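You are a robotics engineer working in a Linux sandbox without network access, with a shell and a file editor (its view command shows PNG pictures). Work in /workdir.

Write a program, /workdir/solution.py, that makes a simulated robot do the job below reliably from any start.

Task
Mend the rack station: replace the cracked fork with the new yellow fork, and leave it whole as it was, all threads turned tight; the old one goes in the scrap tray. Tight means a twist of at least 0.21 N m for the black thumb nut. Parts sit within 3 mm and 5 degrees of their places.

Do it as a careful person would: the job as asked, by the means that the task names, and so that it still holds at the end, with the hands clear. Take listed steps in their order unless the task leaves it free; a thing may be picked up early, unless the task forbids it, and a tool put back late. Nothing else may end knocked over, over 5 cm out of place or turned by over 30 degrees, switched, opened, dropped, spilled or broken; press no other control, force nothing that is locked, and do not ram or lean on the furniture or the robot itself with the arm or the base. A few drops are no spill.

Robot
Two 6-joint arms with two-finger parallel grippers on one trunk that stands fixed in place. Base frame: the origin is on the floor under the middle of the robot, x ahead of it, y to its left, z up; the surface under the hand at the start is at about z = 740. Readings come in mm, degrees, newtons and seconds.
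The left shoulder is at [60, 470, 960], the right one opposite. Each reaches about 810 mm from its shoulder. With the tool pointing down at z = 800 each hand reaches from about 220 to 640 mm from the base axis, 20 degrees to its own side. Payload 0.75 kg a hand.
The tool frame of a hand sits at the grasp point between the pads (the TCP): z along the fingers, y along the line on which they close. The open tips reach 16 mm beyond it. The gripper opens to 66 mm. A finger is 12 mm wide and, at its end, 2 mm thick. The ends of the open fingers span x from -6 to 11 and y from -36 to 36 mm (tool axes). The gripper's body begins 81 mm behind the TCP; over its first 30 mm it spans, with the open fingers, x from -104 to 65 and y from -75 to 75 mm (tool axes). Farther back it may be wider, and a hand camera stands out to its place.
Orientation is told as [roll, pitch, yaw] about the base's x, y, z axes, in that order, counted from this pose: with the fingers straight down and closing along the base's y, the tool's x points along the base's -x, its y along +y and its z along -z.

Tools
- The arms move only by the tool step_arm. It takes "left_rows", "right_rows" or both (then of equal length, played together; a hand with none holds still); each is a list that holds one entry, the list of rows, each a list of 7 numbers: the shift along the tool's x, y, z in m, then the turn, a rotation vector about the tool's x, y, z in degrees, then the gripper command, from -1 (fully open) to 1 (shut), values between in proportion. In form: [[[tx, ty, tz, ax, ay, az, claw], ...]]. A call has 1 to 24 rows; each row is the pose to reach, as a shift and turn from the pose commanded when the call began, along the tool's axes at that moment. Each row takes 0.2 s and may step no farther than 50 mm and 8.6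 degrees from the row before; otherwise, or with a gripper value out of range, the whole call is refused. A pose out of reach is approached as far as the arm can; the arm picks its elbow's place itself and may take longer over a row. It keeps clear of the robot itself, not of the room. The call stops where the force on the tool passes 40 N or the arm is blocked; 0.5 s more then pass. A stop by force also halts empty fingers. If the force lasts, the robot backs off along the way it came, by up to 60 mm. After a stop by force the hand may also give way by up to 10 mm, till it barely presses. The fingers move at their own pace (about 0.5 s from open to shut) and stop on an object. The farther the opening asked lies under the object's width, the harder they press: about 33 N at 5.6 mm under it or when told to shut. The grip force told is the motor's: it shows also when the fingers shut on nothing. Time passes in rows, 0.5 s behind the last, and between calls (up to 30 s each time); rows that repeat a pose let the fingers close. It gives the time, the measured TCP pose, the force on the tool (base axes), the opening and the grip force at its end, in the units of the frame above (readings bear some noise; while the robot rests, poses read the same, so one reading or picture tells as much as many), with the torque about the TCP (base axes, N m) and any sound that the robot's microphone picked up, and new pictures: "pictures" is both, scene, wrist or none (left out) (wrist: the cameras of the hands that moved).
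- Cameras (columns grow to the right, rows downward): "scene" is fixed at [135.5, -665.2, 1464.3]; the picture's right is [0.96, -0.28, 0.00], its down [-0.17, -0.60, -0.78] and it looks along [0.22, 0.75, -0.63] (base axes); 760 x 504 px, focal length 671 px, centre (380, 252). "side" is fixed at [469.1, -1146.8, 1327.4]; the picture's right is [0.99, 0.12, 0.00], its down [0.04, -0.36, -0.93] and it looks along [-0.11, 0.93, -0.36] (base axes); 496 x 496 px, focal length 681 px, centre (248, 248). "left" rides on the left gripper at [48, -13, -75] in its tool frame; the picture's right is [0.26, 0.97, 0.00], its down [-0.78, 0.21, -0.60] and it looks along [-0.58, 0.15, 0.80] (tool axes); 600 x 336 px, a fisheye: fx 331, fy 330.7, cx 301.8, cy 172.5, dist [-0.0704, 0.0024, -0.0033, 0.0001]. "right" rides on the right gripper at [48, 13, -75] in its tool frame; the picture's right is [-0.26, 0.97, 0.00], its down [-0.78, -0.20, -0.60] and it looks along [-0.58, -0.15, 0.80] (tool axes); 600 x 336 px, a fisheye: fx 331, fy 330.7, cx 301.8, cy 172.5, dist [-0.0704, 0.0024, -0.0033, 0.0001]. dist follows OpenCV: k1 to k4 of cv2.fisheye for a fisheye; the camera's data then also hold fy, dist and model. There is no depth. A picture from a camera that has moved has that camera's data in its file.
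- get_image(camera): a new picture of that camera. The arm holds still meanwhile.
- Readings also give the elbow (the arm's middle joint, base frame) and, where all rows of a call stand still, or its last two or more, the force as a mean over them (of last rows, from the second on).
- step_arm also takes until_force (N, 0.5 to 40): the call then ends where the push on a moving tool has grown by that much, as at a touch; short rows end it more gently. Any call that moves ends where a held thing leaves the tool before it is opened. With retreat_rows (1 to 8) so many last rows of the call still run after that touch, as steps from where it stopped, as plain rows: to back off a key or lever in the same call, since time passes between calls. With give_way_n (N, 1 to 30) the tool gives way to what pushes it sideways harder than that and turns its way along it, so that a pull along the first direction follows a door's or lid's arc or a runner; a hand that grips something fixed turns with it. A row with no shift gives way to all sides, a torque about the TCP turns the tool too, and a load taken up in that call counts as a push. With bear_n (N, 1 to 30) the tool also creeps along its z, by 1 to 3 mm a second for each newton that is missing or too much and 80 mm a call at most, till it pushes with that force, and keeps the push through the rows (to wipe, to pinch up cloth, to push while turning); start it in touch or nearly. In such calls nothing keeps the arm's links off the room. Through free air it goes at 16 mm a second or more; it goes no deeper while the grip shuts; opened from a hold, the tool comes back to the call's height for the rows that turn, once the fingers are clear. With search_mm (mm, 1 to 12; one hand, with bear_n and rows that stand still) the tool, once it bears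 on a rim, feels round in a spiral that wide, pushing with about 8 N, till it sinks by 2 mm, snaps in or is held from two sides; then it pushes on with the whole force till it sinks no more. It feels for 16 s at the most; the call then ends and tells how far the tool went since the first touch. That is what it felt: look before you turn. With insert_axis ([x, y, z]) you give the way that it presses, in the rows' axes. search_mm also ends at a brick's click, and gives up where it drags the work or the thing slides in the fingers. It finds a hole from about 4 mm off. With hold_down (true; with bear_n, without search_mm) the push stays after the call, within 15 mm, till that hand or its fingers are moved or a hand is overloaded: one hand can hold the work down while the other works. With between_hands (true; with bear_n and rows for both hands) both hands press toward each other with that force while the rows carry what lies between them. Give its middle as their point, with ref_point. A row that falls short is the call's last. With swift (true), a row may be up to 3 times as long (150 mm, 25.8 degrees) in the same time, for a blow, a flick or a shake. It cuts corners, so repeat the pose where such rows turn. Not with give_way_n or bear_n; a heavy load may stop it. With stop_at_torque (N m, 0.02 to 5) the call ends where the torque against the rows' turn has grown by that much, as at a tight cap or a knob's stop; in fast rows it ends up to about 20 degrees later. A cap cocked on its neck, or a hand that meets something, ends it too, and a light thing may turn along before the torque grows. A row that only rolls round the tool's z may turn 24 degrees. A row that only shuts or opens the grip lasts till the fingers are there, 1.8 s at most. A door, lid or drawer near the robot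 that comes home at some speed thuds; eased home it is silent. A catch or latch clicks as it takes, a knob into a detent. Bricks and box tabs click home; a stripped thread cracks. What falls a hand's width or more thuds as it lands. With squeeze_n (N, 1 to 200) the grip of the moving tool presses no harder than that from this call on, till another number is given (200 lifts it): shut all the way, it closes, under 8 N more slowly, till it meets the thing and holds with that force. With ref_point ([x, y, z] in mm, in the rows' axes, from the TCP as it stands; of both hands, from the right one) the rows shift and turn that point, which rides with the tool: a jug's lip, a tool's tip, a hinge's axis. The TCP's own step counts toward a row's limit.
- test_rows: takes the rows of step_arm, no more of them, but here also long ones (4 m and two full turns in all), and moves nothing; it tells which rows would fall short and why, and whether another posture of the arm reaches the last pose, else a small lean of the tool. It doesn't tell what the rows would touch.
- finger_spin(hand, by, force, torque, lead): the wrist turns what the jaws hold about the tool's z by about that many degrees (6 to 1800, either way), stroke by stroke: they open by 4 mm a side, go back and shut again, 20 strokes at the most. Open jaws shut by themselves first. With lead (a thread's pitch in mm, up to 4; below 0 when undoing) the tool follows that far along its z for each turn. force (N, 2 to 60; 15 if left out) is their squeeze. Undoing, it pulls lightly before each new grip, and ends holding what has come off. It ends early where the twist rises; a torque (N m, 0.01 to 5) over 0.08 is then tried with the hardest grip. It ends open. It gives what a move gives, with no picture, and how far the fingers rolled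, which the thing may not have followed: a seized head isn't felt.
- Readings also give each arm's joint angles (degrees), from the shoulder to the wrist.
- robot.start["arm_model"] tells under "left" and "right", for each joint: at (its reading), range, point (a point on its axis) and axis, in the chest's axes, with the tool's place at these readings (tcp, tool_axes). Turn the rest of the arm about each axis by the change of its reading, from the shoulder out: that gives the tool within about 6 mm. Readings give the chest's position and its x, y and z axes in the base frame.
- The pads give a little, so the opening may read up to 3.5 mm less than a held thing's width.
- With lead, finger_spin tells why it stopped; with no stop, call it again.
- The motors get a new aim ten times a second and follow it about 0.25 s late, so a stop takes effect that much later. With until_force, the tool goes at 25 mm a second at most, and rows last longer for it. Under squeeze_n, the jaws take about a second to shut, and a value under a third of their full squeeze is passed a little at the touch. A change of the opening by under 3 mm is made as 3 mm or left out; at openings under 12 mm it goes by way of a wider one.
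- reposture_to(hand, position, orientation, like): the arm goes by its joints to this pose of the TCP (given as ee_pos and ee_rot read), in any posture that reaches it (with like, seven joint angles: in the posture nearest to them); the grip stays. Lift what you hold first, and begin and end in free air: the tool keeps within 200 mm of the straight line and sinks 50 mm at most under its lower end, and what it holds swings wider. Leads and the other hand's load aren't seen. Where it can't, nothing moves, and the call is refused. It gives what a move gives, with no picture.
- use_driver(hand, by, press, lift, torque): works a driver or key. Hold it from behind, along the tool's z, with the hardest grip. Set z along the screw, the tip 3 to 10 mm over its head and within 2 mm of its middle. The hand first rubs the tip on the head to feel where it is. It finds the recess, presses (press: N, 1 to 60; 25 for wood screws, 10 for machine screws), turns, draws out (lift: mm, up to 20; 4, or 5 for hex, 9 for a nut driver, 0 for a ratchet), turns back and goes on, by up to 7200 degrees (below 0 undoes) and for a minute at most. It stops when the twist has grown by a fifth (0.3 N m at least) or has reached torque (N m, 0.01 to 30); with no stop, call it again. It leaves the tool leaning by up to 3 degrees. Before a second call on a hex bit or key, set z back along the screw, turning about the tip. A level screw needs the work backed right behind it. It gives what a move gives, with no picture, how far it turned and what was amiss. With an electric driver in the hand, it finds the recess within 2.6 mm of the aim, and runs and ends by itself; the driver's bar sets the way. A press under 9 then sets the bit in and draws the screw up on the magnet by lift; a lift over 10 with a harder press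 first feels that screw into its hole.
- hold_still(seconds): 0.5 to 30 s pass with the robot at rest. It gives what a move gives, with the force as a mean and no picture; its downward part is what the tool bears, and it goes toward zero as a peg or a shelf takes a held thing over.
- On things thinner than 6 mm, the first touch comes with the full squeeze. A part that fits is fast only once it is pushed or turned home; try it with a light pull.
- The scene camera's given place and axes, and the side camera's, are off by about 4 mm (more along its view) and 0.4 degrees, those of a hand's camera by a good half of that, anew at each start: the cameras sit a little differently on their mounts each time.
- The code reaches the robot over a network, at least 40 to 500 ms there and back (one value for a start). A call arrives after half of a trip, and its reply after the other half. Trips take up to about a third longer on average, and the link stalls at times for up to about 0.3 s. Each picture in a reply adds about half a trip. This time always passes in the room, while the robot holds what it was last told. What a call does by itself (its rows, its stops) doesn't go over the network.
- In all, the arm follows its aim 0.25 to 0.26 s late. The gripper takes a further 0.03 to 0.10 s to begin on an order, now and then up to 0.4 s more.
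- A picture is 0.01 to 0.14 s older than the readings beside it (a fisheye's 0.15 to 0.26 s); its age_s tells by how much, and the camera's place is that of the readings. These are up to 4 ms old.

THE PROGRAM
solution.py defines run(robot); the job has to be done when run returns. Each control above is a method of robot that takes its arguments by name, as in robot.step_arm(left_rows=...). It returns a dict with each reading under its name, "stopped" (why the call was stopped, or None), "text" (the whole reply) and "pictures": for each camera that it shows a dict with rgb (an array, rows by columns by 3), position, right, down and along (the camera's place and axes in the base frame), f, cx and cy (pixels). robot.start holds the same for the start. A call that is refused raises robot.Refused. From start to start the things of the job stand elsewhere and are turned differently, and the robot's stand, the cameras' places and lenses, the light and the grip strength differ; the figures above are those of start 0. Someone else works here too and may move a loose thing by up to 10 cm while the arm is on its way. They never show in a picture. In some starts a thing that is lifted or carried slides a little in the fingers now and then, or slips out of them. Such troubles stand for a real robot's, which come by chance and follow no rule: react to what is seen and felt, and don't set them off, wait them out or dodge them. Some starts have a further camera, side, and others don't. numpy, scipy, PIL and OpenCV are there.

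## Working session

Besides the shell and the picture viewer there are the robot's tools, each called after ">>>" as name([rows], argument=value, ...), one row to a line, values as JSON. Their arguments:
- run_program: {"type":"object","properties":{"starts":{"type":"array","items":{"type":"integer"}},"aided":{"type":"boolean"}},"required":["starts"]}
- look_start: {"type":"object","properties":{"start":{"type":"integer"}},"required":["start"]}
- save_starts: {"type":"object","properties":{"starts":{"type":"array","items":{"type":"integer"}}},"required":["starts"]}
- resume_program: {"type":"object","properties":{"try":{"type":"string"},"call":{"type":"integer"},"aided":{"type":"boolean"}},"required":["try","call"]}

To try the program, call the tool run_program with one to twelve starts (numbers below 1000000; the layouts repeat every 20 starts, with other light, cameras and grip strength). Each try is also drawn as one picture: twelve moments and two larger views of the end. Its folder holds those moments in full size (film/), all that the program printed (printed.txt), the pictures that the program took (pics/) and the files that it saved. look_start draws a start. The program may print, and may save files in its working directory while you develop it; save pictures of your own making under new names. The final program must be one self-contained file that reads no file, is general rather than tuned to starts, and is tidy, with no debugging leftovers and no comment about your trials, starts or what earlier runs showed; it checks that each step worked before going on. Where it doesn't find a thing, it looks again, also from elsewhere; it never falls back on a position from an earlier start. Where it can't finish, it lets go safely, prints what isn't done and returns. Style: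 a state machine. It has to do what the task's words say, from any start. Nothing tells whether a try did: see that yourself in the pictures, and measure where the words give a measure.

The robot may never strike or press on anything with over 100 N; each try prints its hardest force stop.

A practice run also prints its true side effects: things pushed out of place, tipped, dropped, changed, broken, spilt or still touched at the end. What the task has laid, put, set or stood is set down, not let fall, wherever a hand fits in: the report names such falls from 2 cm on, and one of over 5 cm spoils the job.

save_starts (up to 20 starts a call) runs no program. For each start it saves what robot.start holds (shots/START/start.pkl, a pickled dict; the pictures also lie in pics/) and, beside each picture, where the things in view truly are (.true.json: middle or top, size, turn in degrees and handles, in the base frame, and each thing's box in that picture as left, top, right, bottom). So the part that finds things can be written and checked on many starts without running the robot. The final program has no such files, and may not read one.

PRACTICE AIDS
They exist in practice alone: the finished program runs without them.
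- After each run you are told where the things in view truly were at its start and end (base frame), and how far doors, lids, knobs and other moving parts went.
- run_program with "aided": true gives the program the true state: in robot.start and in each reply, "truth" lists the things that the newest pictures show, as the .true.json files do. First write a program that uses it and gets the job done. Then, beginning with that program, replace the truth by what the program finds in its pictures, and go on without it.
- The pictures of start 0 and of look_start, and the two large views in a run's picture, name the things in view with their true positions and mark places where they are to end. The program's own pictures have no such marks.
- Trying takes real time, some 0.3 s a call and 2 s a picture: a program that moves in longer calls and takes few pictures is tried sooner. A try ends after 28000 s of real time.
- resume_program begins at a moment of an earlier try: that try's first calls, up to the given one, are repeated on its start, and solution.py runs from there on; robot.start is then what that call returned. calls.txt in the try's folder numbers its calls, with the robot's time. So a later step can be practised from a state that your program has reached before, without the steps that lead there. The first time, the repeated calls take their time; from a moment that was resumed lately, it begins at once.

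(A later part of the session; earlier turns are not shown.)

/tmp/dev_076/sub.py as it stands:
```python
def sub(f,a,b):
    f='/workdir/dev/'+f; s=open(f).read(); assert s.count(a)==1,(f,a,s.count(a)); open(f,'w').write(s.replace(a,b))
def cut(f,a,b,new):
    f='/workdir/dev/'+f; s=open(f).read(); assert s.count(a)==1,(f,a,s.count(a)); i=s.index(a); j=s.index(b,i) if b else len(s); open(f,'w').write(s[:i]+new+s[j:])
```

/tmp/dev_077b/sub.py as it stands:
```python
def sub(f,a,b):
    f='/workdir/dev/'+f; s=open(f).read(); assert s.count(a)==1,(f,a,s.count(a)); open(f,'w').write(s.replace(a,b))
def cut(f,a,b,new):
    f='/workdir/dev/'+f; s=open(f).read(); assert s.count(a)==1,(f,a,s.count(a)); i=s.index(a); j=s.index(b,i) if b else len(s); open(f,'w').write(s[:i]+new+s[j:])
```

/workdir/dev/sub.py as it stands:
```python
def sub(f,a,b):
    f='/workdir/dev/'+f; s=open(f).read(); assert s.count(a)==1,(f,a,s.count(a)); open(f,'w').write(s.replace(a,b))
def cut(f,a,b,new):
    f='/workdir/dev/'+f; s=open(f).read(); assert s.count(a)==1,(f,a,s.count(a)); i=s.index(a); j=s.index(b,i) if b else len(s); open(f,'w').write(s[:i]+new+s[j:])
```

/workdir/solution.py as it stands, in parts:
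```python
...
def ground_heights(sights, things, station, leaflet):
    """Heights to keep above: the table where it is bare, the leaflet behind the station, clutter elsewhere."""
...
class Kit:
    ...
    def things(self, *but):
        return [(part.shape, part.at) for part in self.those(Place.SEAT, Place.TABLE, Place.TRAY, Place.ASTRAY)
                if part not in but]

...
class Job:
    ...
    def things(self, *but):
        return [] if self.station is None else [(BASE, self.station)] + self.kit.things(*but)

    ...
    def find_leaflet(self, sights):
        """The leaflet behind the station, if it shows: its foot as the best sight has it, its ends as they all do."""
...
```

>>> run_program(starts=[130,131,132,133,134,135,136,137,138,139], aided=false)

```text
start 130: the program ran to its end; ended at 1377 s after 764 calls; force stops 0; side effects: none; picture: runs/084_start130/film.png
truly, at the start (base frame, mm): yellow fork middle [400.0, 101.0, 747.0], turned 113.0 degrees; clamp bar middle [455.0, -60.0, 830.0], turned -90.0 degrees; empty tool holder middle [395.0, -60.0, 831.0], turned -90.0 degrees; black thumb nut middle [455.0, -12.0, 845.0], turned -90.0 degrees; black thumb nut middle [455.0, -108.0, 845.0], turned -90.0 degrees; cracked fork middle [425.0, -60.0, 817.0], turned -90.0 degrees; fork scrap top [440.0, -260.0, 744.0], turned -90.0 degrees; rack station leaflet middle [637.0, -60.0, 873.0], turned -90.0 degrees; scrap tray middle [440.0, -260.0, 752.0], turned -90.0 degrees; flange disc middle [355.0, -430.0, 744.0], turned -90.0 degrees; long sanding strip middle [460.0, -430.0, 763.0], turned 0.0 degrees
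truly, at the end (base frame, mm): yellow fork middle [425.0, -60.0, 817.0], turned -90.0 degrees; clamp bar middle [455.0, -61.0, 830.0], turned -90.0 degrees; empty tool holder middle [396.0, -60.0, 831.0], turned -91.0 degrees; black thumb nut middle [455.0, -12.0, 845.0], turned 1.0 degrees; black thumb nut middle [455.0, -108.0, 845.0], turned -8.0 degrees; cracked fork middle [437.0, -259.0, 751.0], turned -90.0 degrees; fork scrap top [440.0, -260.0, 744.0], turned -90.0 degrees; flange disc middle [355.0, -430.0, 744.0], turned -90.0 degrees; scrap tray middle [440.0, -260.0, 752.0], turned -90.0 degrees; flange disc middle [355.0, -520.0, 744.0], turned -90.0 degrees; long sanding strip middle [460.0, -430.0, 763.0], turned 0.0 degrees; long sanding strip middle [460.0, -468.0, 763.0], turned 0.0 degrees; long sanding strip middle [460.0, -506.0, 763.0], turned 0.0 degrees; slotted hub middle [345.0, -610.0, 758.0], turned -90.0 degrees; long sanding strip middle [460.0, -544.0, 763.0], turned 0.0 degrees; long strip rack middle [460.0, -525.0, 747.0], turned -90.0 degrees

start 131: the program ran to its end; ended at 1359 s after 731 calls; force stops 0; side effects: none; picture: runs/084_start131/film.png
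truly, at the start (base frame, mm): yellow fork middle [416.0, 124.0, 747.0], turned 19.0 degrees; clamp bar middle [405.0, -60.0, 830.0], turned -90.0 degrees; empty tool holder middle [345.0, -60.0, 831.0], turned -90.0 degrees; black thumb nut middle [405.0, -12.0, 845.0], turned -90.0 degrees; black thumb nut middle [405.0, -108.0, 845.0], turned -90.0 degrees; cracked fork middle [375.0, -60.0, 817.0], turned -90.0 degrees; fork scrap top [390.0, -260.0, 744.0], turned -90.0 degrees; scrap tray middle [390.0, -260.0, 752.0], turned -90.0 degrees; rack station leaflet middle [587.0, -60.0, 873.0], turned -90.0 degrees; long sanding strip middle [410.0, -430.0, 763.0], turned 0.0 degrees; flange disc middle [305.0, -430.0, 744.0], turned -90.0 degrees
truly, at the end (base frame, mm): yellow fork middle [375.0, -60.0, 817.0], turned -90.0 degrees; clamp bar middle [406.0, -61.0, 830.0], turned -90.0 degrees; empty tool holder middle [346.0, -60.0, 831.0], turned -91.0 degrees; black thumb nut middle [405.0, -12.0, 845.0], turned -42.0 degrees; black thumb nut middle [405.0, -108.0, 845.0], turned -60.0 degrees; cracked fork middle [388.0, -259.0, 751.0], turned -91.0 degrees; fork scrap top [390.0, -260.0, 744.0], turned -90.0 degrees; flange disc middle [305.0, -430.0, 744.0], turned -90.0 degrees; scrap tray middle [390.0, -260.0, 752.0], turned -90.0 degrees; long sanding strip middle [410.0, -430.0, 763.0], turned 0.0 degrees; flange disc middle [305.0, -520.0, 744.0], turned -90.0 degrees; long sanding strip middle [410.0, -468.0, 763.0], turned 0.0 degrees; long sanding strip middle [410.0, -506.0, 763.0], turned 0.0 degrees; long sanding strip middle [410.0, -544.0, 763.0], turned 0.0 degrees; long strip rack middle [410.0, -525.0, 747.0], turned -90.0 degrees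; slotted hub middle [295.0, -610.0, 758.0], turned -90.0 degrees

start 132: the program ran to its end; ended at 1492 s after 784 calls; force stops 0; side effects: none; picture: runs/084_start132/film.png
truly, at the start (base frame, mm): yellow fork middle [318.0, 317.0, 747.0], turned -137.0 degrees; clamp bar middle [405.0, 90.0, 830.0], turned -90.0 degrees; empty tool holder middle [345.0, 90.0, 831.0], turned -90.0 degrees; black thumb nut middle [405.0, 138.0, 845.0], turned -90.0 degrees; black thumb nut middle [405.0, 42.0, 845.0], turned -90.0 degrees; cracked fork middle [375.0, 90.0, 817.0], turned -90.0 degrees; fork scrap top [390.0, -110.0, 744.0], turned -90.0 degrees; scrap tray middle [390.0, -110.0, 752.0], turned -90.0 degrees; long sanding strip middle [410.0, -280.0, 763.0], turned 0.0 degrees; rack station leaflet middle [591.0, 97.0, 873.0], turned -90.0 degrees; flange disc middle [305.0, -280.0, 744.0], turned -90.0 degrees; long sanding strip middle [410.0, -318.0, 763.0], turned 0.0 degrees; long sanding strip middle [410.0, -356.0, 763.0], turned 0.0 degrees; flange disc middle [305.0, -370.0, 744.0], turned -90.0 degrees; long strip rack middle [410.0, -375.0, 747.0], turned -90.0 degrees; long sanding strip middle [410.0, -394.0, 763.0], turned 0.0 degrees
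truly, at the end (base frame, mm): yellow fork middle [375.0, 90.0, 817.0], turned -90.0 degrees; clamp bar middle [406.0, 89.0, 830.0], turned -90.0 degrees; empty tool holder middle [345.0, 91.0, 831.0], turned -90.0 degrees; black thumb nut middle [405.0, 138.0, 845.0], turned -5.0 degrees; black thumb nut middle [405.0, 42.0, 845.0], turned -16.0 degrees; cracked fork middle [388.0, -110.0, 751.0], turned -74.0 degrees; fork scrap top [390.0, -110.0, 744.0], turned -90.0 degrees; flange disc middle [305.0, -370.0, 744.0], turned -90.0 degrees; flange disc middle [305.0, -280.0, 744.0], turned -90.0 degrees; slotted hub middle [295.0, -460.0, 758.0], turned -90.0 degrees; long sanding strip middle [410.0, -318.0, 763.0], turned 0.0 degrees; long sanding strip middle [410.0, -356.0, 763.0], turned 0.0 degrees; long sanding strip middle [410.0, -280.0, 763.0], turned 0.0 degrees; long sanding strip middle [410.0, -394.0, 763.0], turned 0.0 degrees; long sanding strip middle [410.0, -432.0, 763.0], turned 0.0 degrees; long strip rack middle [410.0, -375.0, 747.0], turned -90.0 degrees
lower_on: the clamp bar has left the hand

start 133: the program ran to its end; ended at 1437 s after 740 calls; force stops 0; side effects: none; picture: runs/084_start133/film.png
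truly, at the start (base frame, mm): yellow fork middle [332.0, 199.0, 747.0], turned -132.0 degrees; clamp bar middle [405.0, -10.0, 830.0], turned -90.0 degrees; empty tool holder middle [345.0, -10.0, 831.0], turned -90.0 degrees; black thumb nut middle [405.0, 38.0, 845.0], turned -90.0 degrees; black thumb nut middle [405.0, -58.0, 845.0], turned -90.0 degrees; cracked fork middle [375.0, -10.0, 817.0], turned -90.0 degrees; fork scrap top [390.0, -210.0, 744.0], turned -90.0 degrees; scrap tray middle [390.0, -210.0, 752.0], turned -90.0 degrees; rack station leaflet middle [587.0, -10.0, 873.0], turned -90.0 degrees; long sanding strip middle [410.0, -380.0, 763.0], turned 0.0 degrees; flange disc middle [305.0, -380.0, 744.0], turned -90.0 degrees; long sanding strip middle [410.0, -418.0, 763.0], turned 0.0 degrees; long sanding strip middle [410.0, -456.0, 763.0], turned 0.0 degrees
truly, at the end (base frame, mm): yellow fork middle [375.0, -10.0, 817.0], turned -90.0 degrees; clamp bar middle [406.0, -10.0, 830.0], turned -90.0 degrees; empty tool holder middle [346.0, -9.0, 831.0], turned -91.0 degrees; black thumb nut middle [405.0, 38.0, 845.0], turned -29.0 degrees; black thumb nut middle [405.0, -58.0, 845.0], turned 17.0 degrees; cracked fork middle [385.0, -210.0, 751.0], turned -90.0 degrees; fork scrap top [390.0, -210.0, 744.0], turned -90.0 degrees; flange disc middle [305.0, -380.0, 744.0], turned -90.0 degrees; long sanding strip middle [410.0, -380.0, 763.0], turned 0.0 degrees; flange disc middle [305.0, -470.0, 744.0], turned -90.0 degrees; long sanding strip middle [410.0, -418.0, 763.0], turned 0.0 degrees; long sanding strip middle [410.0, -456.0, 763.0], turned 0.0 degrees; scrap tray middle [390.0, -210.0, 752.0], turned -90.0 degrees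; long sanding strip middle [410.0, -494.0, 763.0], turned 0.0 degrees; slotted hub middle [295.0, -560.0, 758.0], turned -90.0 degrees; long strip rack middle [410.0, -475.0, 747.0], turned -90.0 degrees
approach: the yellow fork is not where it was

start 134: the program ran to its end; ended at 1829 s after 823 calls; force stops 0; side effects: none; picture: runs/084_start134/film.png
truly, at the start (base frame, mm): yellow fork middle [430.0, 118.0, 747.0], turned 133.0 degrees; clamp bar middle [505.0, -110.0, 830.0], turned -90.0 degrees; empty tool holder middle [445.0, -110.0, 831.0], turned -90.0 degrees; black thumb nut middle [505.0, -62.0, 845.0], turned -90.0 degrees; black thumb nut middle [505.0, -158.0, 845.0], turned -90.0 degrees; cracked fork middle [475.0, -110.0, 817.0], turned -90.0 degrees; fork scrap top [490.0, -310.0, 744.0], turned -90.0 degrees; scrap tray middle [490.0, -310.0, 752.0], turned -90.0 degrees; flange disc middle [405.0, -480.0, 744.0], turned -90.0 degrees; rack station leaflet middle [687.0, -110.0, 873.0], turned -90.0 degrees; long sanding strip middle [510.0, -480.0, 763.0], turned 0.0 degrees
truly, at the end (base frame, mm): yellow fork middle [475.0, -110.0, 817.0], turned -90.0 degrees; clamp bar middle [506.0, -109.0, 830.0], turned -90.0 degrees; empty tool holder middle [446.0, -110.0, 831.0], turned -90.0 degrees; black thumb nut middle [505.0, -62.0, 845.0], turned -38.0 degrees; black thumb nut middle [505.0, -158.0, 845.0], turned -9.0 degrees; cracked fork middle [482.0, -311.0, 751.0], turned -90.0 degrees; fork scrap top [490.0, -310.0, 744.0], turned -90.0 degrees; flange disc middle [405.0, -480.0, 744.0], turned -90.0 degrees; scrap tray middle [490.0, -310.0, 752.0], turned -90.0 degrees; flange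 disc middle [405.0, -570.0, 744.0], turned -90.0 degrees; long sanding strip middle [510.0, -480.0, 763.0], turned 0.0 degrees; long sanding strip middle [510.0, -518.0, 763.0], turned 0.0 degrees; long sanding strip middle [510.0, -556.0, 763.0], turned 0.0 degrees
unscrew: the right arm was stopped
unscrew: the left nut has left the hand
approach: the yellow fork is not where it was

start 135: the program ran to its end; ended at 1507 s after 740 calls; force stops 0; side effects: none; picture: runs/084_start135/film.png
truly, at the start (base frame, mm): yellow fork middle [446.0, 273.0, 747.0], turned -57.0 degrees; clamp bar middle [455.0, 90.0, 830.0], turned -90.0 degrees; empty tool holder middle [395.0, 90.0, 831.0], turned -90.0 degrees; black thumb nut middle [455.0, 138.0, 845.0], turned -90.0 degrees; black thumb nut middle [455.0, 42.0, 845.0], turned -90.0 degrees; cracked fork middle [425.0, 90.0, 817.0], turned -90.0 degrees; fork scrap top [440.0, -110.0, 744.0], turned -90.0 degrees; scrap tray middle [440.0, -110.0, 752.0], turned -90.0 degrees; flange disc middle [355.0, -280.0, 744.0], turned -90.0 degrees; long sanding strip middle [460.0, -280.0, 763.0], turned 0.0 degrees; rack station leaflet middle [637.0, 90.0, 873.0], turned -90.0 degrees; long sanding strip middle [460.0, -318.0, 763.0], turned 0.0 degrees; long sanding strip middle [460.0, -356.0, 763.0], turned 0.0 degrees; flange disc middle [355.0, -370.0, 744.0], turned -90.0 degrees; long strip rack middle [460.0, -375.0, 747.0], turned -90.0 degrees; long sanding strip middle [460.0, -394.0, 763.0], turned 0.0 degrees
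truly, at the end (base frame, mm): yellow fork middle [425.0, 90.0, 817.0], turned -90.0 degrees; clamp bar middle [455.0, 90.0, 830.0], turned -90.0 degrees; empty tool holder middle [396.0, 90.0, 831.0], turned -90.0 degrees; black thumb nut middle [455.0, 138.0, 845.0], turned -45.0 degrees; black thumb nut middle [455.0, 42.0, 845.0], turned -36.0 degrees; cracked fork middle [437.0, -108.0, 751.0], turned -75.0 degrees; fork scrap top [440.0, -110.0, 744.0], turned -90.0 degrees; flange disc middle [355.0, -370.0, 744.0], turned -90.0 degrees; flange disc middle [355.0, -280.0, 744.0], turned -90.0 degrees; slotted hub middle [345.0, -460.0, 758.0], turned -90.0 degrees; long sanding strip middle [460.0, -318.0, 763.0], turned 0.0 degrees; long sanding strip middle [460.0, -356.0, 763.0], turned 0.0 degrees; long sanding strip middle [460.0, -280.0, 763.0], turned 0.0 degrees; long sanding strip middle [460.0, -394.0, 763.0], turned 0.0 degrees; long sanding strip middle [460.0, -432.0, 763.0], turned 0.0 degrees; long strip rack middle [460.0, -375.0, 747.0], turned -90.0 degrees

start 136: the program ran to its end; ended at 1514 s after 769 calls; force stops 0; side effects: none; picture: runs/084_start136/film.png
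truly, at the start (base frame, mm): yellow fork middle [347.0, 228.0, 747.0], turned -45.0 degrees; clamp bar middle [455.0, 40.0, 830.0], turned -90.0 degrees; empty tool holder middle [395.0, 40.0, 831.0], turned -90.0 degrees; black thumb nut middle [455.0, 88.0, 845.0], turned -90.0 degrees; black thumb nut middle [455.0, -8.0, 845.0], turned -90.0 degrees; cracked fork middle [425.0, 40.0, 817.0], turned -90.0 degrees; fork scrap top [440.0, -160.0, 744.0], turned -90.0 degrees; scrap tray middle [440.0, -160.0, 752.0], turned -90.0 degrees; flange disc middle [355.0, -330.0, 744.0], turned -90.0 degrees; long sanding strip middle [460.0, -330.0, 763.0], turned 0.0 degrees; long sanding strip middle [460.0, -368.0, 763.0], turned 0.0 degrees; rack station leaflet middle [637.0, 40.0, 873.0], turned -90.0 degrees; long sanding strip middle [460.0, -406.0, 763.0], turned 0.0 degrees; flange disc middle [355.0, -420.0, 744.0], turned -90.0 degrees; long strip rack middle [460.0, -425.0, 747.0], turned -90.0 degrees; long sanding strip middle [460.0, -444.0, 763.0], turned 0.0 degrees
truly, at the end (base frame, mm): yellow fork middle [425.0, 40.0, 817.0], turned -90.0 degrees; clamp bar middle [455.0, 40.0, 830.0], turned -90.0 degrees; empty tool holder middle [396.0, 40.0, 831.0], turned -90.0 degrees; black thumb nut middle [455.0, 88.0, 845.0], turned -47.0 degrees; black thumb nut middle [455.0, -8.0, 845.0], turned 38.0 degrees; cracked fork middle [439.0, -156.0, 751.0], turned -91.0 degrees; fork scrap top [440.0, -160.0, 744.0], turned -90.0 degrees; flange disc middle [355.0, -330.0, 744.0], turned -90.0 degrees; flange disc middle [355.0, -420.0, 744.0], turned -90.0 degrees; slotted hub middle [345.0, -510.0, 758.0], turned -90.0 degrees; long sanding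 strip middle [460.0, -330.0, 763.0], turned 0.0 degrees; long sanding strip middle [460.0, -368.0, 763.0], turned 0.0 degrees; long sanding strip middle [460.0, -406.0, 763.0], turned 0.0 degrees; long sanding strip middle [460.0, -444.0, 763.0], turned 0.0 degrees; long strip rack middle [460.0, -425.0, 747.0], turned -90.0 degrees; long sanding strip middle [460.0, -482.0, 763.0], turned 0.0 degrees

start 137: the program ran to its end; ended at 1556 s after 776 calls; force stops 0; side effects: none; picture: runs/084_start137/film.png
truly, at the start (base frame, mm): yellow fork middle [312.0, 188.0, 747.0], turned -143.0 degrees; clamp bar middle [405.0, 40.0, 830.0], turned -90.0 degrees; empty tool holder middle [345.0, 40.0, 831.0], turned -90.0 degrees; black thumb nut middle [405.0, 88.0, 845.0], turned -90.0 degrees; black thumb nut middle [405.0, -8.0, 845.0], turned -90.0 degrees; cracked fork middle [375.0, 40.0, 817.0], turned -90.0 degrees; fork scrap top [390.0, -160.0, 744.0], turned -90.0 degrees; scrap tray middle [390.0, -160.0, 752.0], turned -90.0 degrees; long sanding strip middle [410.0, -330.0, 763.0], turned 0.0 degrees; flange disc middle [305.0, -330.0, 744.0], turned -90.0 degrees; long sanding strip middle [410.0, -368.0, 763.0], turned 0.0 degrees; rack station leaflet middle [587.0, 40.0, 873.0], turned -90.0 degrees; long sanding strip middle [410.0, -406.0, 763.0], turned 0.0 degrees; flange disc middle [305.0, -420.0, 744.0], turned -90.0 degrees; long strip rack middle [410.0, -425.0, 747.0], turned -90.0 degrees; long sanding strip middle [410.0, -444.0, 763.0], turned 0.0 degrees
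truly, at the end (base frame, mm): yellow fork middle [375.0, 40.0, 817.0], turned -90.0 degrees; clamp bar middle [404.0, 41.0, 830.0], turned -90.0 degrees; empty tool holder middle [345.0, 40.0, 831.0], turned -90.0 degrees; black thumb nut middle [405.0, 88.0, 845.0], turned -99.0 degrees; black thumb nut middle [405.0, -8.0, 845.0], turned 171.0 degrees; cracked fork middle [384.0, -159.0, 751.0], turned -89.0 degrees; fork scrap top [390.0, -160.0, 744.0], turned -90.0 degrees; flange disc middle [305.0, -330.0, 744.0], turned -90.0 degrees; flange disc middle [305.0, -420.0, 744.0], turned -90.0 degrees; long sanding strip middle [410.0, -330.0, 763.0], turned 0.0 degrees; long sanding strip middle [410.0, -368.0, 763.0], turned 0.0 degrees; long sanding strip middle [410.0, -406.0, 763.0], turned 0.0 degrees; slotted hub middle [295.0, -510.0, 758.0], turned -90.0 degrees; long sanding strip middle [410.0, -444.0, 763.0], turned 0.0 degrees; long strip rack middle [410.0, -425.0, 747.0], turned -90.0 degrees; long sanding strip middle [410.0, -482.0, 763.0], turned 0.0 degrees

start 138: the program ran to its end; ended at 1547 s after 742 calls; force stops 0; side effects: none; picture: runs/084_start138/film.png
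truly, at the start (base frame, mm): yellow fork middle [343.0, 65.0, 747.0], turned 69.0 degrees; clamp bar middle [455.0, -60.0, 830.0], turned -90.0 degrees; empty tool holder middle [395.0, -60.0, 831.0], turned -90.0 degrees; black thumb nut middle [455.0, -12.0, 845.0], turned -90.0 degrees; black thumb nut middle [455.0, -108.0, 845.0], turned -90.0 degrees; cracked fork middle [425.0, -60.0, 817.0], turned -90.0 degrees; fork scrap top [440.0, -260.0, 744.0], turned -90.0 degrees; scrap tray middle [440.0, -260.0, 752.0], turned -90.0 degrees; rack station leaflet middle [637.0, -60.0, 873.0], turned -90.0 degrees; long sanding strip middle [460.0, -430.0, 763.0], turned 0.0 degrees; flange disc middle [355.0, -430.0, 744.0], turned -90.0 degrees; long sanding strip middle [460.0, -468.0, 763.0], turned 0.0 degrees; long sanding strip middle [460.0, -506.0, 763.0], turned 0.0 degrees; flange disc middle [355.0, -520.0, 744.0], turned -90.0 degrees; long strip rack middle [460.0, -525.0, 747.0], turned -90.0 degrees; long sanding strip middle [460.0, -544.0, 763.0], turned 0.0 degrees
truly, at the end (base frame, mm): yellow fork middle [425.0, -60.0, 817.0], turned -90.0 degrees; clamp bar middle [455.0, -61.0, 830.0], turned -91.0 degrees; empty tool holder middle [395.0, -60.0, 831.0], turned -90.0 degrees; black thumb nut middle [455.0, -12.0, 845.0], turned 20.0 degrees; black thumb nut middle [455.0, -108.0, 845.0], turned -4.0 degrees; cracked fork middle [436.0, -263.0, 751.0], turned -90.0 degrees; fork scrap top [441.0, -263.0, 744.0], turned -90.0 degrees; flange disc middle [355.0, -430.0, 744.0], turned -90.0 degrees; scrap tray middle [441.0, -263.0, 752.0], turned -90.0 degrees; flange disc middle [355.0, -520.0, 744.0], turned -90.0 degrees; long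 sanding strip middle [460.0, -430.0, 763.0], turned 0.0 degrees; long sanding strip middle [460.0, -468.0, 763.0], turned 0.0 degrees; long sanding strip middle [460.0, -506.0, 763.0], turned 0.0 degrees; slotted hub middle [345.0, -610.0, 758.0], turned -90.0 degrees; long sanding strip middle [460.0, -544.0, 763.0], turned 0.0 degrees; long strip rack middle [460.0, -525.0, 747.0], turned -90.0 degrees

start 139: the program ran to its end; ended at 1723 s after 766 calls; force stops 0; side effects: none; picture: runs/084_start139/film.png
truly, at the start (base frame, mm): yellow fork middle [292.0, 43.0, 747.0], turned 0.0 degrees; clamp bar middle [455.0, 40.0, 830.0], turned -90.0 degrees; empty tool holder middle [395.0, 40.0, 831.0], turned -90.0 degrees; black thumb nut middle [455.0, 88.0, 845.0], turned -90.0 degrees; black thumb nut middle [455.0, -8.0, 845.0], turned -90.0 degrees; cracked fork middle [425.0, 40.0, 817.0], turned -90.0 degrees; fork scrap top [440.0, -160.0, 744.0], turned -90.0 degrees; rack station leaflet middle [637.0, 40.0, 873.0], turned -90.0 degrees; scrap tray middle [440.0, -160.0, 752.0], turned -90.0 degrees; flange disc middle [355.0, -330.0, 744.0], turned -90.0 degrees; long sanding strip middle [460.0, -330.0, 763.0], turned 0.0 degrees
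truly, at the end (base frame, mm): yellow fork middle [425.0, 39.0, 817.0], turned -90.0 degrees; clamp bar middle [456.0, 39.0, 830.0], turned -90.0 degrees; empty tool holder middle [395.0, 39.0, 831.0], turned -91.0 degrees; black thumb nut middle [455.0, 88.0, 845.0], turned -75.0 degrees; black thumb nut middle [455.0, -8.0, 845.0], turned 12.0 degrees; cracked fork middle [436.0, -158.0, 751.0], turned -90.0 degrees; fork scrap top [440.0, -160.0, 744.0], turned -90.0 degrees; flange disc middle [355.0, -330.0, 744.0], turned -90.0 degrees; flange disc middle [355.0, -420.0, 744.0], turned -90.0 degrees; slotted hub middle [345.0, -510.0, 758.0], turned -90.0 degrees; long sanding strip middle [460.0, -330.0, 763.0], turned 0.0 degrees; long sanding strip middle [460.0, -368.0, 763.0], turned 0.0 degrees; long sanding strip middle [460.0, -406.0, 763.0], turned 0.0 degrees; long sanding strip middle [460.0, -444.0, 763.0], turned 0.0 degrees; long strip rack middle [460.0, -425.0, 747.0], turned -90.0 degrees; long sanding strip middle [460.0, -482.0, 763.0], turned 0.0 degrees
approach: the left nut is not where it was
```

```bash
cd /workdir; cat dev/ends.py dev/leaf.py dev/endprobe.py; python dev/ends.py 084; python dev/leaf.py 084; ls runs/084_start130 runs/084_start130/film
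```

```text
import sys,glob,cv2,numpy as np
tiles=[]
for d in sorted(glob.glob('/workdir/runs/%s_start*'%sys.argv[1])):
    im=cv2.imread(sorted(glob.glob(d+'/film/11_*'))[0]); h,w=im.shape[:2]
    t=cv2.resize(im[int(.08*h):int(.8*h),int(.22*w):int(.72*w)],(380,364),interpolation=cv2.INTER_AREA)
    cv2.putText(t,d.split('start')[1],(4,18),0,.6,(0,255,0),2); tiles.append(t)
while len(tiles)%4: tiles.append(np.zeros_like(tiles[0]))
cv2.imwrite('/workdir/v/m.png',np.vstack([np.hstack(tiles[i:i+4]) for i in range(0,len(tiles),4)]))
import sys,glob,json,cv2,numpy as np
# shift (px) of the print on the leaflet between the first film frame and the later ones
sift=cv2.SIFT_create(); bf=cv2.BFMatcher()
for d in sorted(glob.glob('/workdir/runs/%s_start*'%sys.argv[1])):
    s=d.split('start')[-1]; fs=sorted(glob.glob(d+'/film/*.png')); ims=[cv2.imread(f,0) for f in fs]
    white=cv2.morphologyEx((ims[0]>215).astype(np.uint8),cv2.MORPH_CLOSE,np.ones((25,25)))
    k0,d0=sift.detectAndCompute(ims[0],white); out=[]
    for im in ims[1:]:
        k,dd=sift.detectAndCompute(im,None); g=[a for a,b in bf.knnMatch(d0,dd,k=2) if a.distance<.6*b.distance]
        e=np.array([np.subtract(k[a.trainIdx].pt,k0[a.queryIdx].pt) for a in g]).reshape(-1,2); n=np.linalg.norm(e,axis=1); n=n[n<15]
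        out.append('%.1f'%np.percentile(n,70) if len(n)>8 else '-')
    print(s,len(k0),*out,'| times',*[f.split('_')[-1][:-5] for f in fs[1:]] if len(sys.argv)>2 else '')


# ---- probe: twist needed to loosen each nut at the end of an earlier try ----
import pickle as _pk, glob as _glob, json as _json
class _R:
    def __init__(s,r,start): s.__dict__.update(r=r,start=start,truth=None)
    def __getattr__(s,n):
        a=getattr(s.r,n)
        if n=='Refused': return a
        def f(**k):
            res=a(**k)
            if res.get('truth'): s.__dict__['truth']=res['truth']
            return res
        return f
def run(robot):
    now=robot.start
    r=robot.get_image(camera='scene'); cam=np.array(r['pictures']['scene']['position'])
    starts={p.split('/')[-2]:_pk.load(open(p,'rb')) for p in _glob.glob('/workdir/shots/1[1-9][0-9]/start.pkl')}
    S=min(starts,key=lambda k:np.linalg.norm(np.array(starts[k]['pictures']['scene']['position'])-cam))
    R=_R(robot,starts[S]); J=Job(R); kit=J.kit
    for arm in J.arms:
        arm.absorb(robot.hold_still(seconds=0.5)); arm.aim=arm.read.copy()
        for _ in range(4):
            if arm.send([raised(arm.aim,8*(k+1)) for k in range(4)],until_force=0.5)['stopped']: break
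        else: print('no stop',arm.side)
        arm.fingers_to(FULL_GAP); arm.last_seen=arm.read.copy()
    seated=[kit.new_fork,kit.bar,*kit.nuts,kit.holder]
    for arm in J.arms: J.park(arm)
    group=[(BASE,pose())]+[(p.shape,p.seat) for p in seated]
    for view,camera in J.far_sights():
        at,score=J.pick_out(view,camera,group,grid(280,640,-300,300,5),range(-30,31,10))
        if score>.52: J.station=at; break
    for p in seated: p.place,p.at,p.tight,p.run_down,p.bears=Place.SEAT,J.station@p.seat,True,True,True
    sights=J.far_sights(); first=list(islice(sights,3)); J.find(kit.tray,chain(first,sights))
    kit.old_fork.place,kit.old_fork.at=Place.TRAY,raised(kit.tray.at,4)
    J.ground=ground_heights(first,J.things(),J.station)
    for nut in kit.nuts:
        J.move=Planner(nut,kit,J.arms,J.station,J.ground).fetch(Place.TABLE); J.approach(); arm=J.move.arm
        J.take_nut_anew(100); out=[]
        for _ in range(12):
            J.turn_nut(-2); out.append(-float(arm.resistance))
            if len(out)>4 and out[-1]<max(out)-.05: break
        J.turn_nut(4); on=[]
        for _ in range(14):
            J.turn_nut(2); on.append(float(arm.resistance))
            if on[-1]>.45: break
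        J.withdraw()
        print(S,nut.name,'loosens at %.2f'%max(out),' '.join('%d'%round(100*t) for t in out),'| back to %.2f'%on[-1])
130 283 0.4 0.4 0.5 0.4 0.5 0.4 0.4 0.4 0.5 0.4 0.1 | times
131 330 0.4 0.4 0.4 0.4 0.4 0.4 0.4 0.3 0.4 0.4 0.0 | times
132 202 0.3 0.3 0.3 0.3 0.3 0.3 0.3 0.4 0.4 0.3 0.1 | times
133 456 0.4 0.4 0.4 0.4 0.4 0.4 0.4 0.4 0.4 0.4 0.0 | times
134 398 0.3 0.3 0.3 0.3 0.3 0.4 0.3 0.3 0.3 0.4 0.0 | times
135 398 0.4 0.4 0.4 0.3 0.4 0.4 0.3 0.4 0.3 0.4 0.0 | times
136 118 0.3 0.3 0.2 0.3 0.3 0.7 0.4 0.3 0.3 0.3 0.1 | times
137 357 0.4 0.4 0.4 0.4 0.4 0.5 0.5 0.4 0.4 0.5 0.1 | times
138 287 0.4 0.4 0.4 0.4 0.3 0.4 0.4 0.3 0.3 0.4 0.1 | times
139 373 0.5 0.4 0.4 0.4 0.5 0.4 0.5 0.5 0.4 0.4 0.1 | times
runs/084_start130:
calls.txt
film
film.png
pics
printed.txt
solution.py

runs/084_start130/film:
00_0s.png
01_59s.png
02_107s.png
03_160s.png
04_226s.png
05_316s.png
06_491s.png
07_676s.png
08_835s.png
09_977s.png
10_1207s.png
11_1377s.png
```

View /workdir/v/m.png

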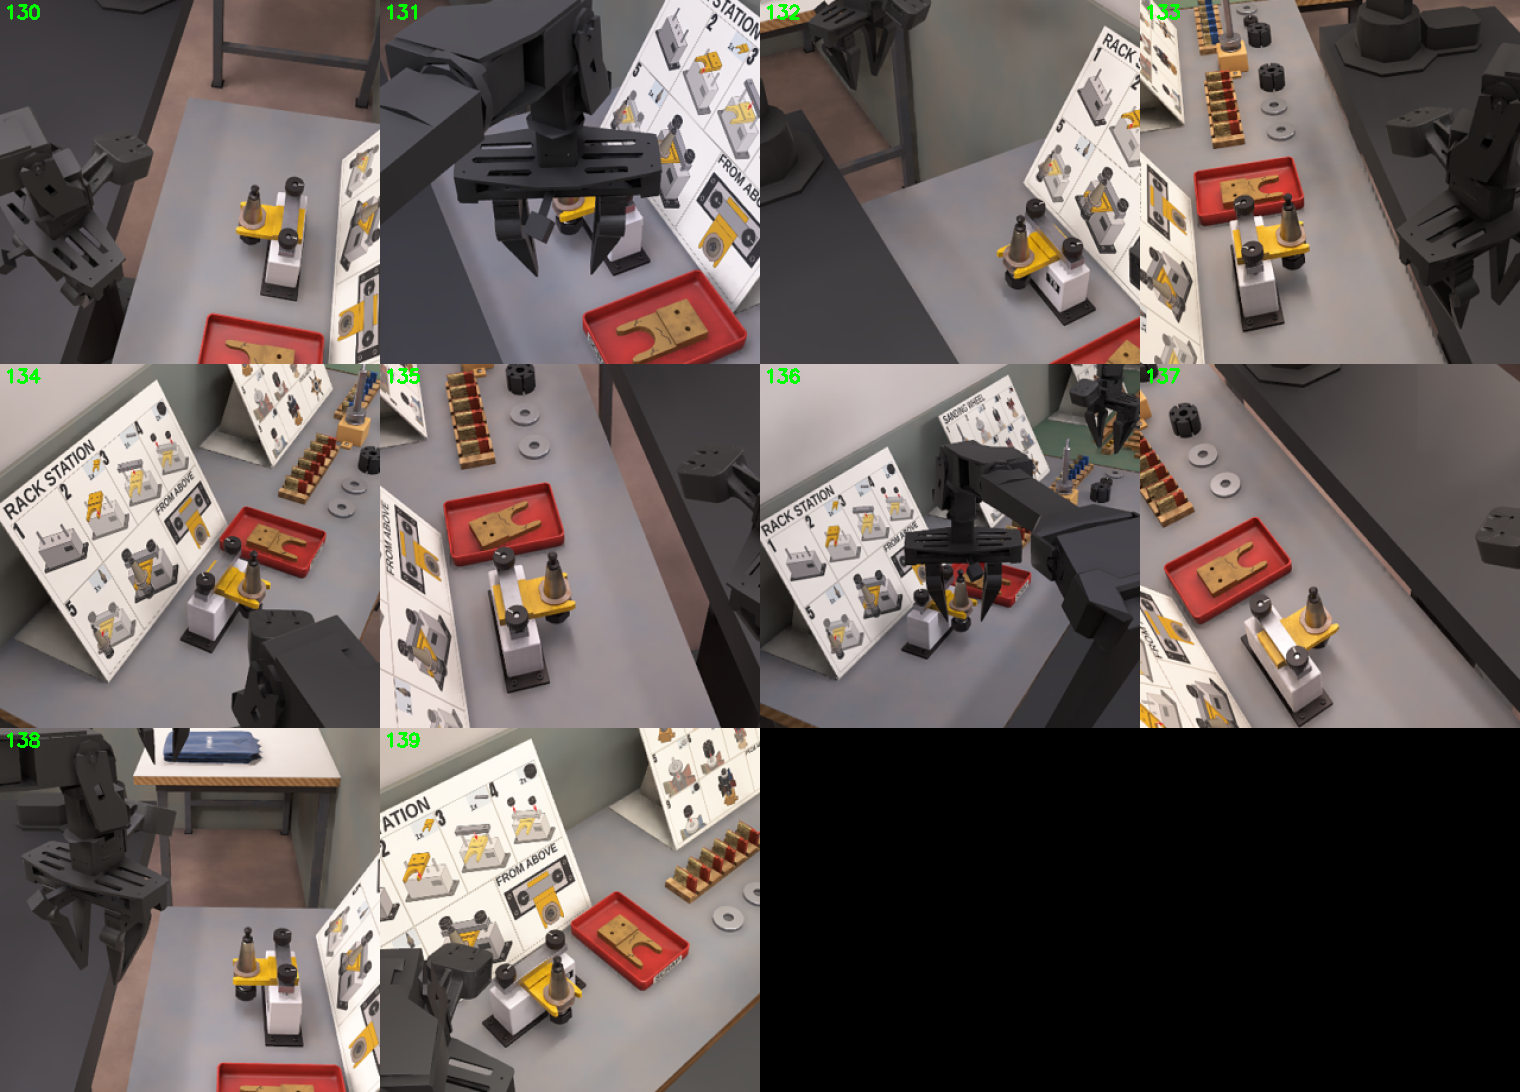

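View /workdir/runs/084_start134/film.png

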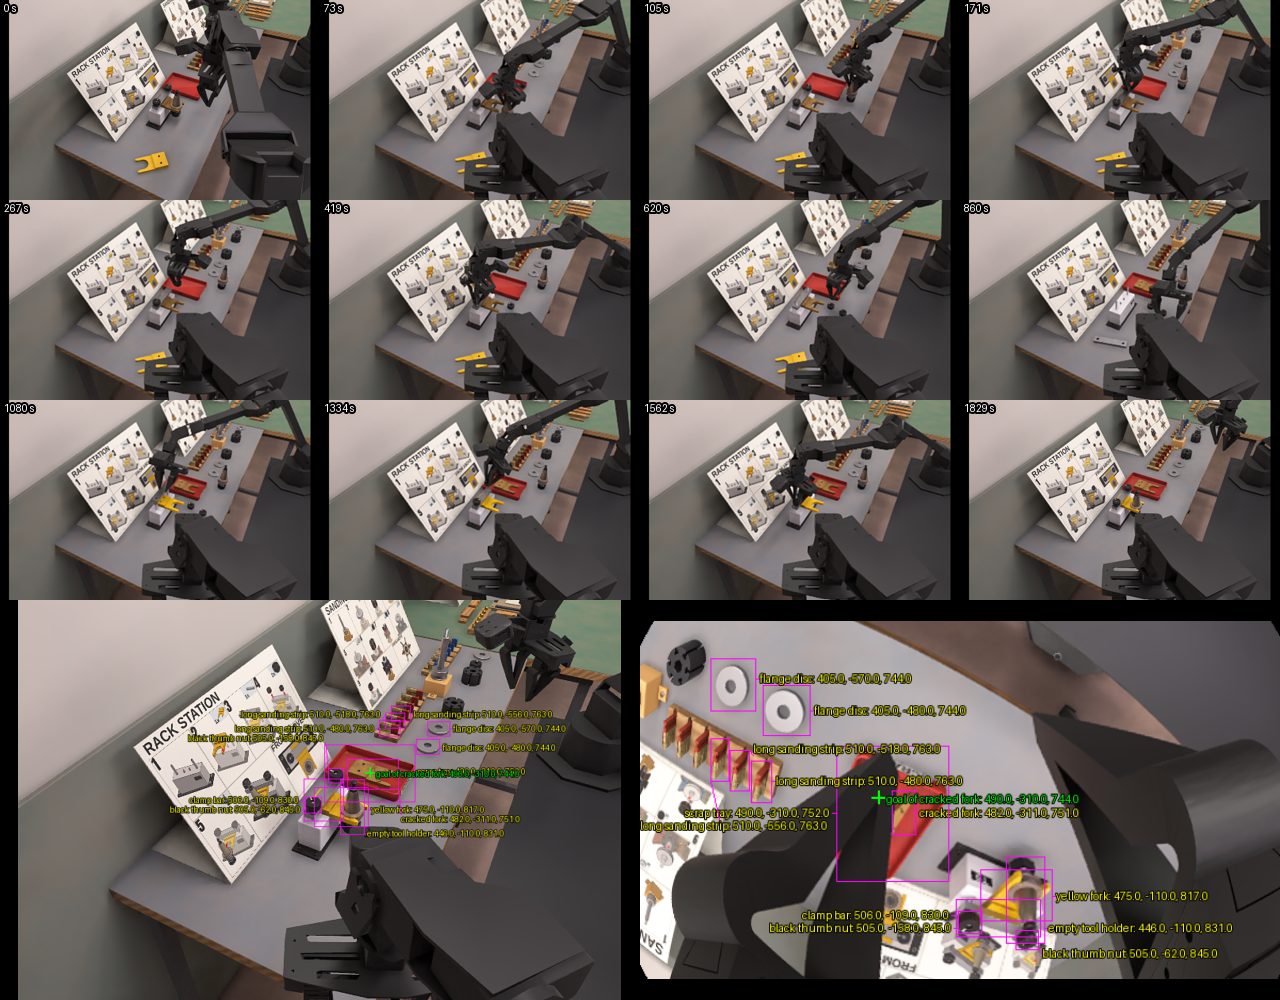

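>>> save_starts(starts=[130,131,132,133,134,135,136,137,138,139])

```text
shots/130: start.pkl, pics/000_scene.true.json, pics/000_right.true.json, pics/000_left.true.json, pics/000_side.true.json
shots/131: start.pkl, pics/000_scene.true.json, pics/000_right.true.json, pics/000_left.true.json, pics/000_side.true.json
shots/132: start.pkl, pics/000_scene.true.json, pics/000_right.true.json, pics/000_left.true.json, pics/000_side.true.json
shots/133: start.pkl, pics/000_scene.true.json, pics/000_right.true.json, pics/000_left.true.json, pics/000_side.true.json
shots/134: start.pkl, pics/000_scene.true.json, pics/000_right.true.json, pics/000_left.true.json, pics/000_side.true.json
shots/135: start.pkl, pics/000_scene.true.json, pics/000_right.true.json, pics/000_left.true.json, pics/000_side.true.json
shots/136: start.pkl, pics/000_scene.true.json, pics/000_right.true.json, pics/000_left.true.json, pics/000_side.true.json
shots/137: start.pkl, pics/000_scene.true.json, pics/000_right.true.json, pics/000_left.true.json, pics/000_side.true.json
shots/138: start.pkl, pics/000_scene.true.json, pics/000_right.true.json, pics/000_left.true.json, pics/000_side.true.json
shots/139: start.pkl, pics/000_scene.true.json, pics/000_right.true.json, pics/000_left.true.json, pics/000_side.true.json
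```

```bash
cd /workdir && python - <<'E'
exec(open('dev/sub.py').read())
sub('endprobe.py',"shots/1[1-9][0-9]/start.pkl","shots/13[0-9]/start.pkl")
sub('endprobe.py',"ground_heights(first,J.things(),J.station)","ground_heights(first,J.things(),J.station,J.find_leaflet(first))")
E
cat dev/final_084.py dev/endprobe.py > solution.py; for s in 130 131 132 133 134 135 136 137 138 139; do tail -1 runs/084_start$s/calls.txt | cut -c1-80; done; df -h /workdir | tail -1
```

```text
764 1377.4 s step_arm
731 1359.1 s step_arm
784 1491.7 s step_arm
740 1437.1 s step_arm
823 1828.7 s step_arm
740 1506.4 s step_arm
769 1514.3 s step_arm
776 1556.1 s step_arm
742 1547.0 s step_arm
766 1723.0 s step_arm
/dev/vda        252G  7.1G   75G   9% /
```

>>> resume_program(try="084_start130", call=764)

```text
start 130: the program ran to its end; ended at 1484 s after 79 calls; force stops 0; side effects: none; picture: runs/086_start130/film.png
truly, at the start (base frame, mm): yellow fork middle [400.0, 101.0, 747.0], turned 113.0 degrees; clamp bar middle [455.0, -60.0, 830.0], turned -90.0 degrees; empty tool holder middle [395.0, -60.0, 831.0], turned -90.0 degrees; black thumb nut middle [455.0, -12.0, 845.0], turned -90.0 degrees; black thumb nut middle [455.0, -108.0, 845.0], turned -90.0 degrees; cracked fork middle [425.0, -60.0, 817.0], turned -90.0 degrees; fork scrap top [440.0, -260.0, 744.0], turned -90.0 degrees; rack station leaflet middle [637.0, -60.0, 873.0], turned -90.0 degrees; scrap tray middle [440.0, -260.0, 752.0], turned -90.0 degrees; flange disc middle [355.0, -430.0, 744.0], turned -90.0 degrees; long sanding strip middle [460.0, -430.0, 763.0], turned 0.0 degrees
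truly, at the end (base frame, mm): yellow fork middle [425.0, -60.0, 817.0], turned -90.0 degrees; clamp bar middle [455.0, -61.0, 830.0], turned -90.0 degrees; empty tool holder middle [396.0, -60.0, 831.0], turned -91.0 degrees; black thumb nut middle [455.0, -12.0, 845.0], turned 2.0 degrees; black thumb nut middle [455.0, -108.0, 845.0], turned -6.0 degrees; cracked fork middle [437.0, -259.0, 751.0], turned -90.0 degrees; fork scrap top [440.0, -260.0, 744.0], turned -90.0 degrees; rack station leaflet middle [637.0, -60.0, 873.0], turned -90.0 degrees; scrap tray middle [440.0, -260.0, 752.0], turned -90.0 degrees; long sanding strip middle [460.0, -430.0, 763.0], turned 0.0 degrees
130 the right nut loosens at 0.41 18 28 34 40 41 40 29 | back to 0.49
130 the left nut loosens at 0.55 12 16 26 31 37 49 54 55 49 | back to 0.33
```

>>> resume_program(try="084_start131", call=731)

```text
start 131: the program ran to its end; ended at 1468 s after 67 calls; force stops 0; side effects: none; picture: runs/087_start131/film.png
truly, at the start (base frame, mm): yellow fork middle [416.0, 124.0, 747.0], turned 19.0 degrees; clamp bar middle [405.0, -60.0, 830.0], turned -90.0 degrees; empty tool holder middle [345.0, -60.0, 831.0], turned -90.0 degrees; black thumb nut middle [405.0, -12.0, 845.0], turned -90.0 degrees; black thumb nut middle [405.0, -108.0, 845.0], turned -90.0 degrees; cracked fork middle [375.0, -60.0, 817.0], turned -90.0 degrees; fork scrap top [390.0, -260.0, 744.0], turned -90.0 degrees; scrap tray middle [390.0, -260.0, 752.0], turned -90.0 degrees; rack station leaflet middle [587.0, -60.0, 873.0], turned -90.0 degrees; long sanding strip middle [410.0, -430.0, 763.0], turned 0.0 degrees; flange disc middle [305.0, -430.0, 744.0], turned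 -90.0 degrees
truly, at the end (base frame, mm): yellow fork middle [375.0, -60.0, 817.0], turned -90.0 degrees; clamp bar middle [406.0, -61.0, 830.0], turned -90.0 degrees; empty tool holder middle [346.0, -60.0, 831.0], turned -91.0 degrees; black thumb nut middle [405.0, -12.0, 845.0], turned -39.0 degrees; black thumb nut middle [405.0, -108.0, 845.0], turned -58.0 degrees; cracked fork middle [388.0, -259.0, 751.0], turned -91.0 degrees; fork scrap top [390.0, -260.0, 744.0], turned -90.0 degrees; rack station leaflet middle [587.0, -60.0, 873.0], turned -90.0 degrees; scrap tray middle [390.0, -260.0, 752.0], turned -90.0 degrees; flange disc middle [305.0, -430.0, 744.0], turned -90.0 degrees; long sanding strip middle [410.0, -430.0, 763.0], turned 0.0 degrees; flange disc middle [305.0, -520.0, 744.0], turned -90.0 degrees; long sanding strip middle [410.0, -468.0, 763.0], turned 0.0 degrees; long sanding strip middle [410.0, -506.0, 763.0], turned 0.0 degrees; long sanding strip middle [410.0, -544.0, 763.0], turned 0.0 degrees; long strip rack middle [410.0, -525.0, 747.0], turned -90.0 degrees
131 the right nut loosens at 0.48 17 26 35 48 42 | back to 0.46
131 the left nut loosens at 0.54 9 20 26 33 38 52 54 49 | back to 0.49
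```

>>> resume_program(try="084_start132", call=784)

```text
start 132: the program ran to its end; ended at 1615 s after 84 calls; force stops 0; side effects: none; picture: runs/088_start132/film.png
truly, at the start (base frame, mm): yellow fork middle [318.0, 317.0, 747.0], turned -137.0 degrees; clamp bar middle [405.0, 90.0, 830.0], turned -90.0 degrees; empty tool holder middle [345.0, 90.0, 831.0], turned -90.0 degrees; black thumb nut middle [405.0, 138.0, 845.0], turned -90.0 degrees; black thumb nut middle [405.0, 42.0, 845.0], turned -90.0 degrees; cracked fork middle [375.0, 90.0, 817.0], turned -90.0 degrees; fork scrap top [390.0, -110.0, 744.0], turned -90.0 degrees; scrap tray middle [390.0, -110.0, 752.0], turned -90.0 degrees; long sanding strip middle [410.0, -280.0, 763.0], turned 0.0 degrees; rack station leaflet middle [591.0, 97.0, 873.0], turned -90.0 degrees; flange disc middle [305.0, -280.0, 744.0], turned -90.0 degrees; long sanding strip middle [410.0, -318.0, 763.0], turned 0.0 degrees; long sanding strip middle [410.0, -356.0, 763.0], turned 0.0 degrees; flange disc middle [305.0, -370.0, 744.0], turned -90.0 degrees; long strip rack middle [410.0, -375.0, 747.0], turned -90.0 degrees; long sanding strip middle [410.0, -394.0, 763.0], turned 0.0 degrees
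truly, at the end (base frame, mm): yellow fork middle [375.0, 90.0, 817.0], turned -90.0 degrees; clamp bar middle [406.0, 89.0, 830.0], turned -90.0 degrees; empty tool holder middle [345.0, 91.0, 831.0], turned -90.0 degrees; black thumb nut middle [405.0, 138.0, 845.0], turned -4.0 degrees; black thumb nut middle [405.0, 42.0, 845.0], turned -16.0 degrees; cracked fork middle [388.0, -110.0, 751.0], turned -74.0 degrees; fork scrap top [390.0, -110.0, 744.0], turned -90.0 degrees; rack station leaflet middle [591.0, 97.0, 873.0], turned -90.0 degrees; scrap tray middle [390.0, -110.0, 752.0], turned -90.0 degrees; flange disc middle [305.0, -370.0, 744.0], turned -90.0 degrees; flange disc middle [305.0, -280.0, 744.0], turned -90.0 degrees; slotted hub middle [295.0, -460.0, 758.0], turned -90.0 degrees; long sanding strip middle [410.0, -318.0, 763.0], turned 0.0 degrees; long sanding strip middle [410.0, -356.0, 763.0], turned 0.0 degrees; long sanding strip middle [410.0, -280.0, 763.0], turned 0.0 degrees; long sanding strip middle [410.0, -394.0, 763.0], turned 0.0 degrees
132 the right nut loosens at 0.41 41 36 34 29 26 | back to 0.47
132 the left nut loosens at 0.49 25 33 40 49 45 49 48 39 | back to 0.33
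```

>>> resume_program(try="084_start133", call=740)

```text
start 133: the program ran to its end; ended at 1556 s after 82 calls; force stops 0; side effects: none; picture: runs/089_start133/film.png
truly, at the start (base frame, mm): yellow fork middle [332.0, 199.0, 747.0], turned -132.0 degrees; clamp bar middle [405.0, -10.0, 830.0], turned -90.0 degrees; empty tool holder middle [345.0, -10.0, 831.0], turned -90.0 degrees; black thumb nut middle [405.0, 38.0, 845.0], turned -90.0 degrees; black thumb nut middle [405.0, -58.0, 845.0], turned -90.0 degrees; cracked fork middle [375.0, -10.0, 817.0], turned -90.0 degrees; fork scrap top [390.0, -210.0, 744.0], turned -90.0 degrees; scrap tray middle [390.0, -210.0, 752.0], turned -90.0 degrees; rack station leaflet middle [587.0, -10.0, 873.0], turned -90.0 degrees; long sanding strip middle [410.0, -380.0, 763.0], turned 0.0 degrees; flange disc middle [305.0, -380.0, 744.0], turned -90.0 degrees; long sanding strip middle [410.0, -418.0, 763.0], turned 0.0 degrees; long sanding strip middle [410.0, -456.0, 763.0], turned 0.0 degrees
truly, at the end (base frame, mm): yellow fork middle [375.0, -10.0, 817.0], turned -90.0 degrees; clamp bar middle [406.0, -10.0, 830.0], turned -90.0 degrees; empty tool holder middle [346.0, -9.0, 831.0], turned -91.0 degrees; black thumb nut middle [405.0, 38.0, 845.0], turned -30.0 degrees; black thumb nut middle [405.0, -58.0, 845.0], turned 18.0 degrees; cracked fork middle [385.0, -210.0, 751.0], turned -90.0 degrees; fork scrap top [390.0, -210.0, 744.0], turned -90.0 degrees; rack station leaflet middle [587.0, -10.0, 873.0], turned -90.0 degrees; scrap tray middle [390.0, -210.0, 752.0], turned -90.0 degrees; flange disc middle [305.0, -380.0, 744.0], turned -90.0 degrees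; flange disc middle [305.0, -470.0, 744.0], turned -90.0 degrees; long sanding strip middle [410.0, -380.0, 763.0], turned 0.0 degrees; long sanding strip middle [410.0, -418.0, 763.0], turned 0.0 degrees; long sanding strip middle [410.0, -456.0, 763.0], turned 0.0 degrees; slotted hub middle [295.0, -560.0, 758.0], turned -90.0 degrees; long sanding strip middle [410.0, -494.0, 763.0], turned 0.0 degrees
133 the right nut loosens at 0.45 45 42 38 12 18 | back to 0.21
133 the left nut loosens at 0.36 36 32 30 28 27 | back to 0.50
```

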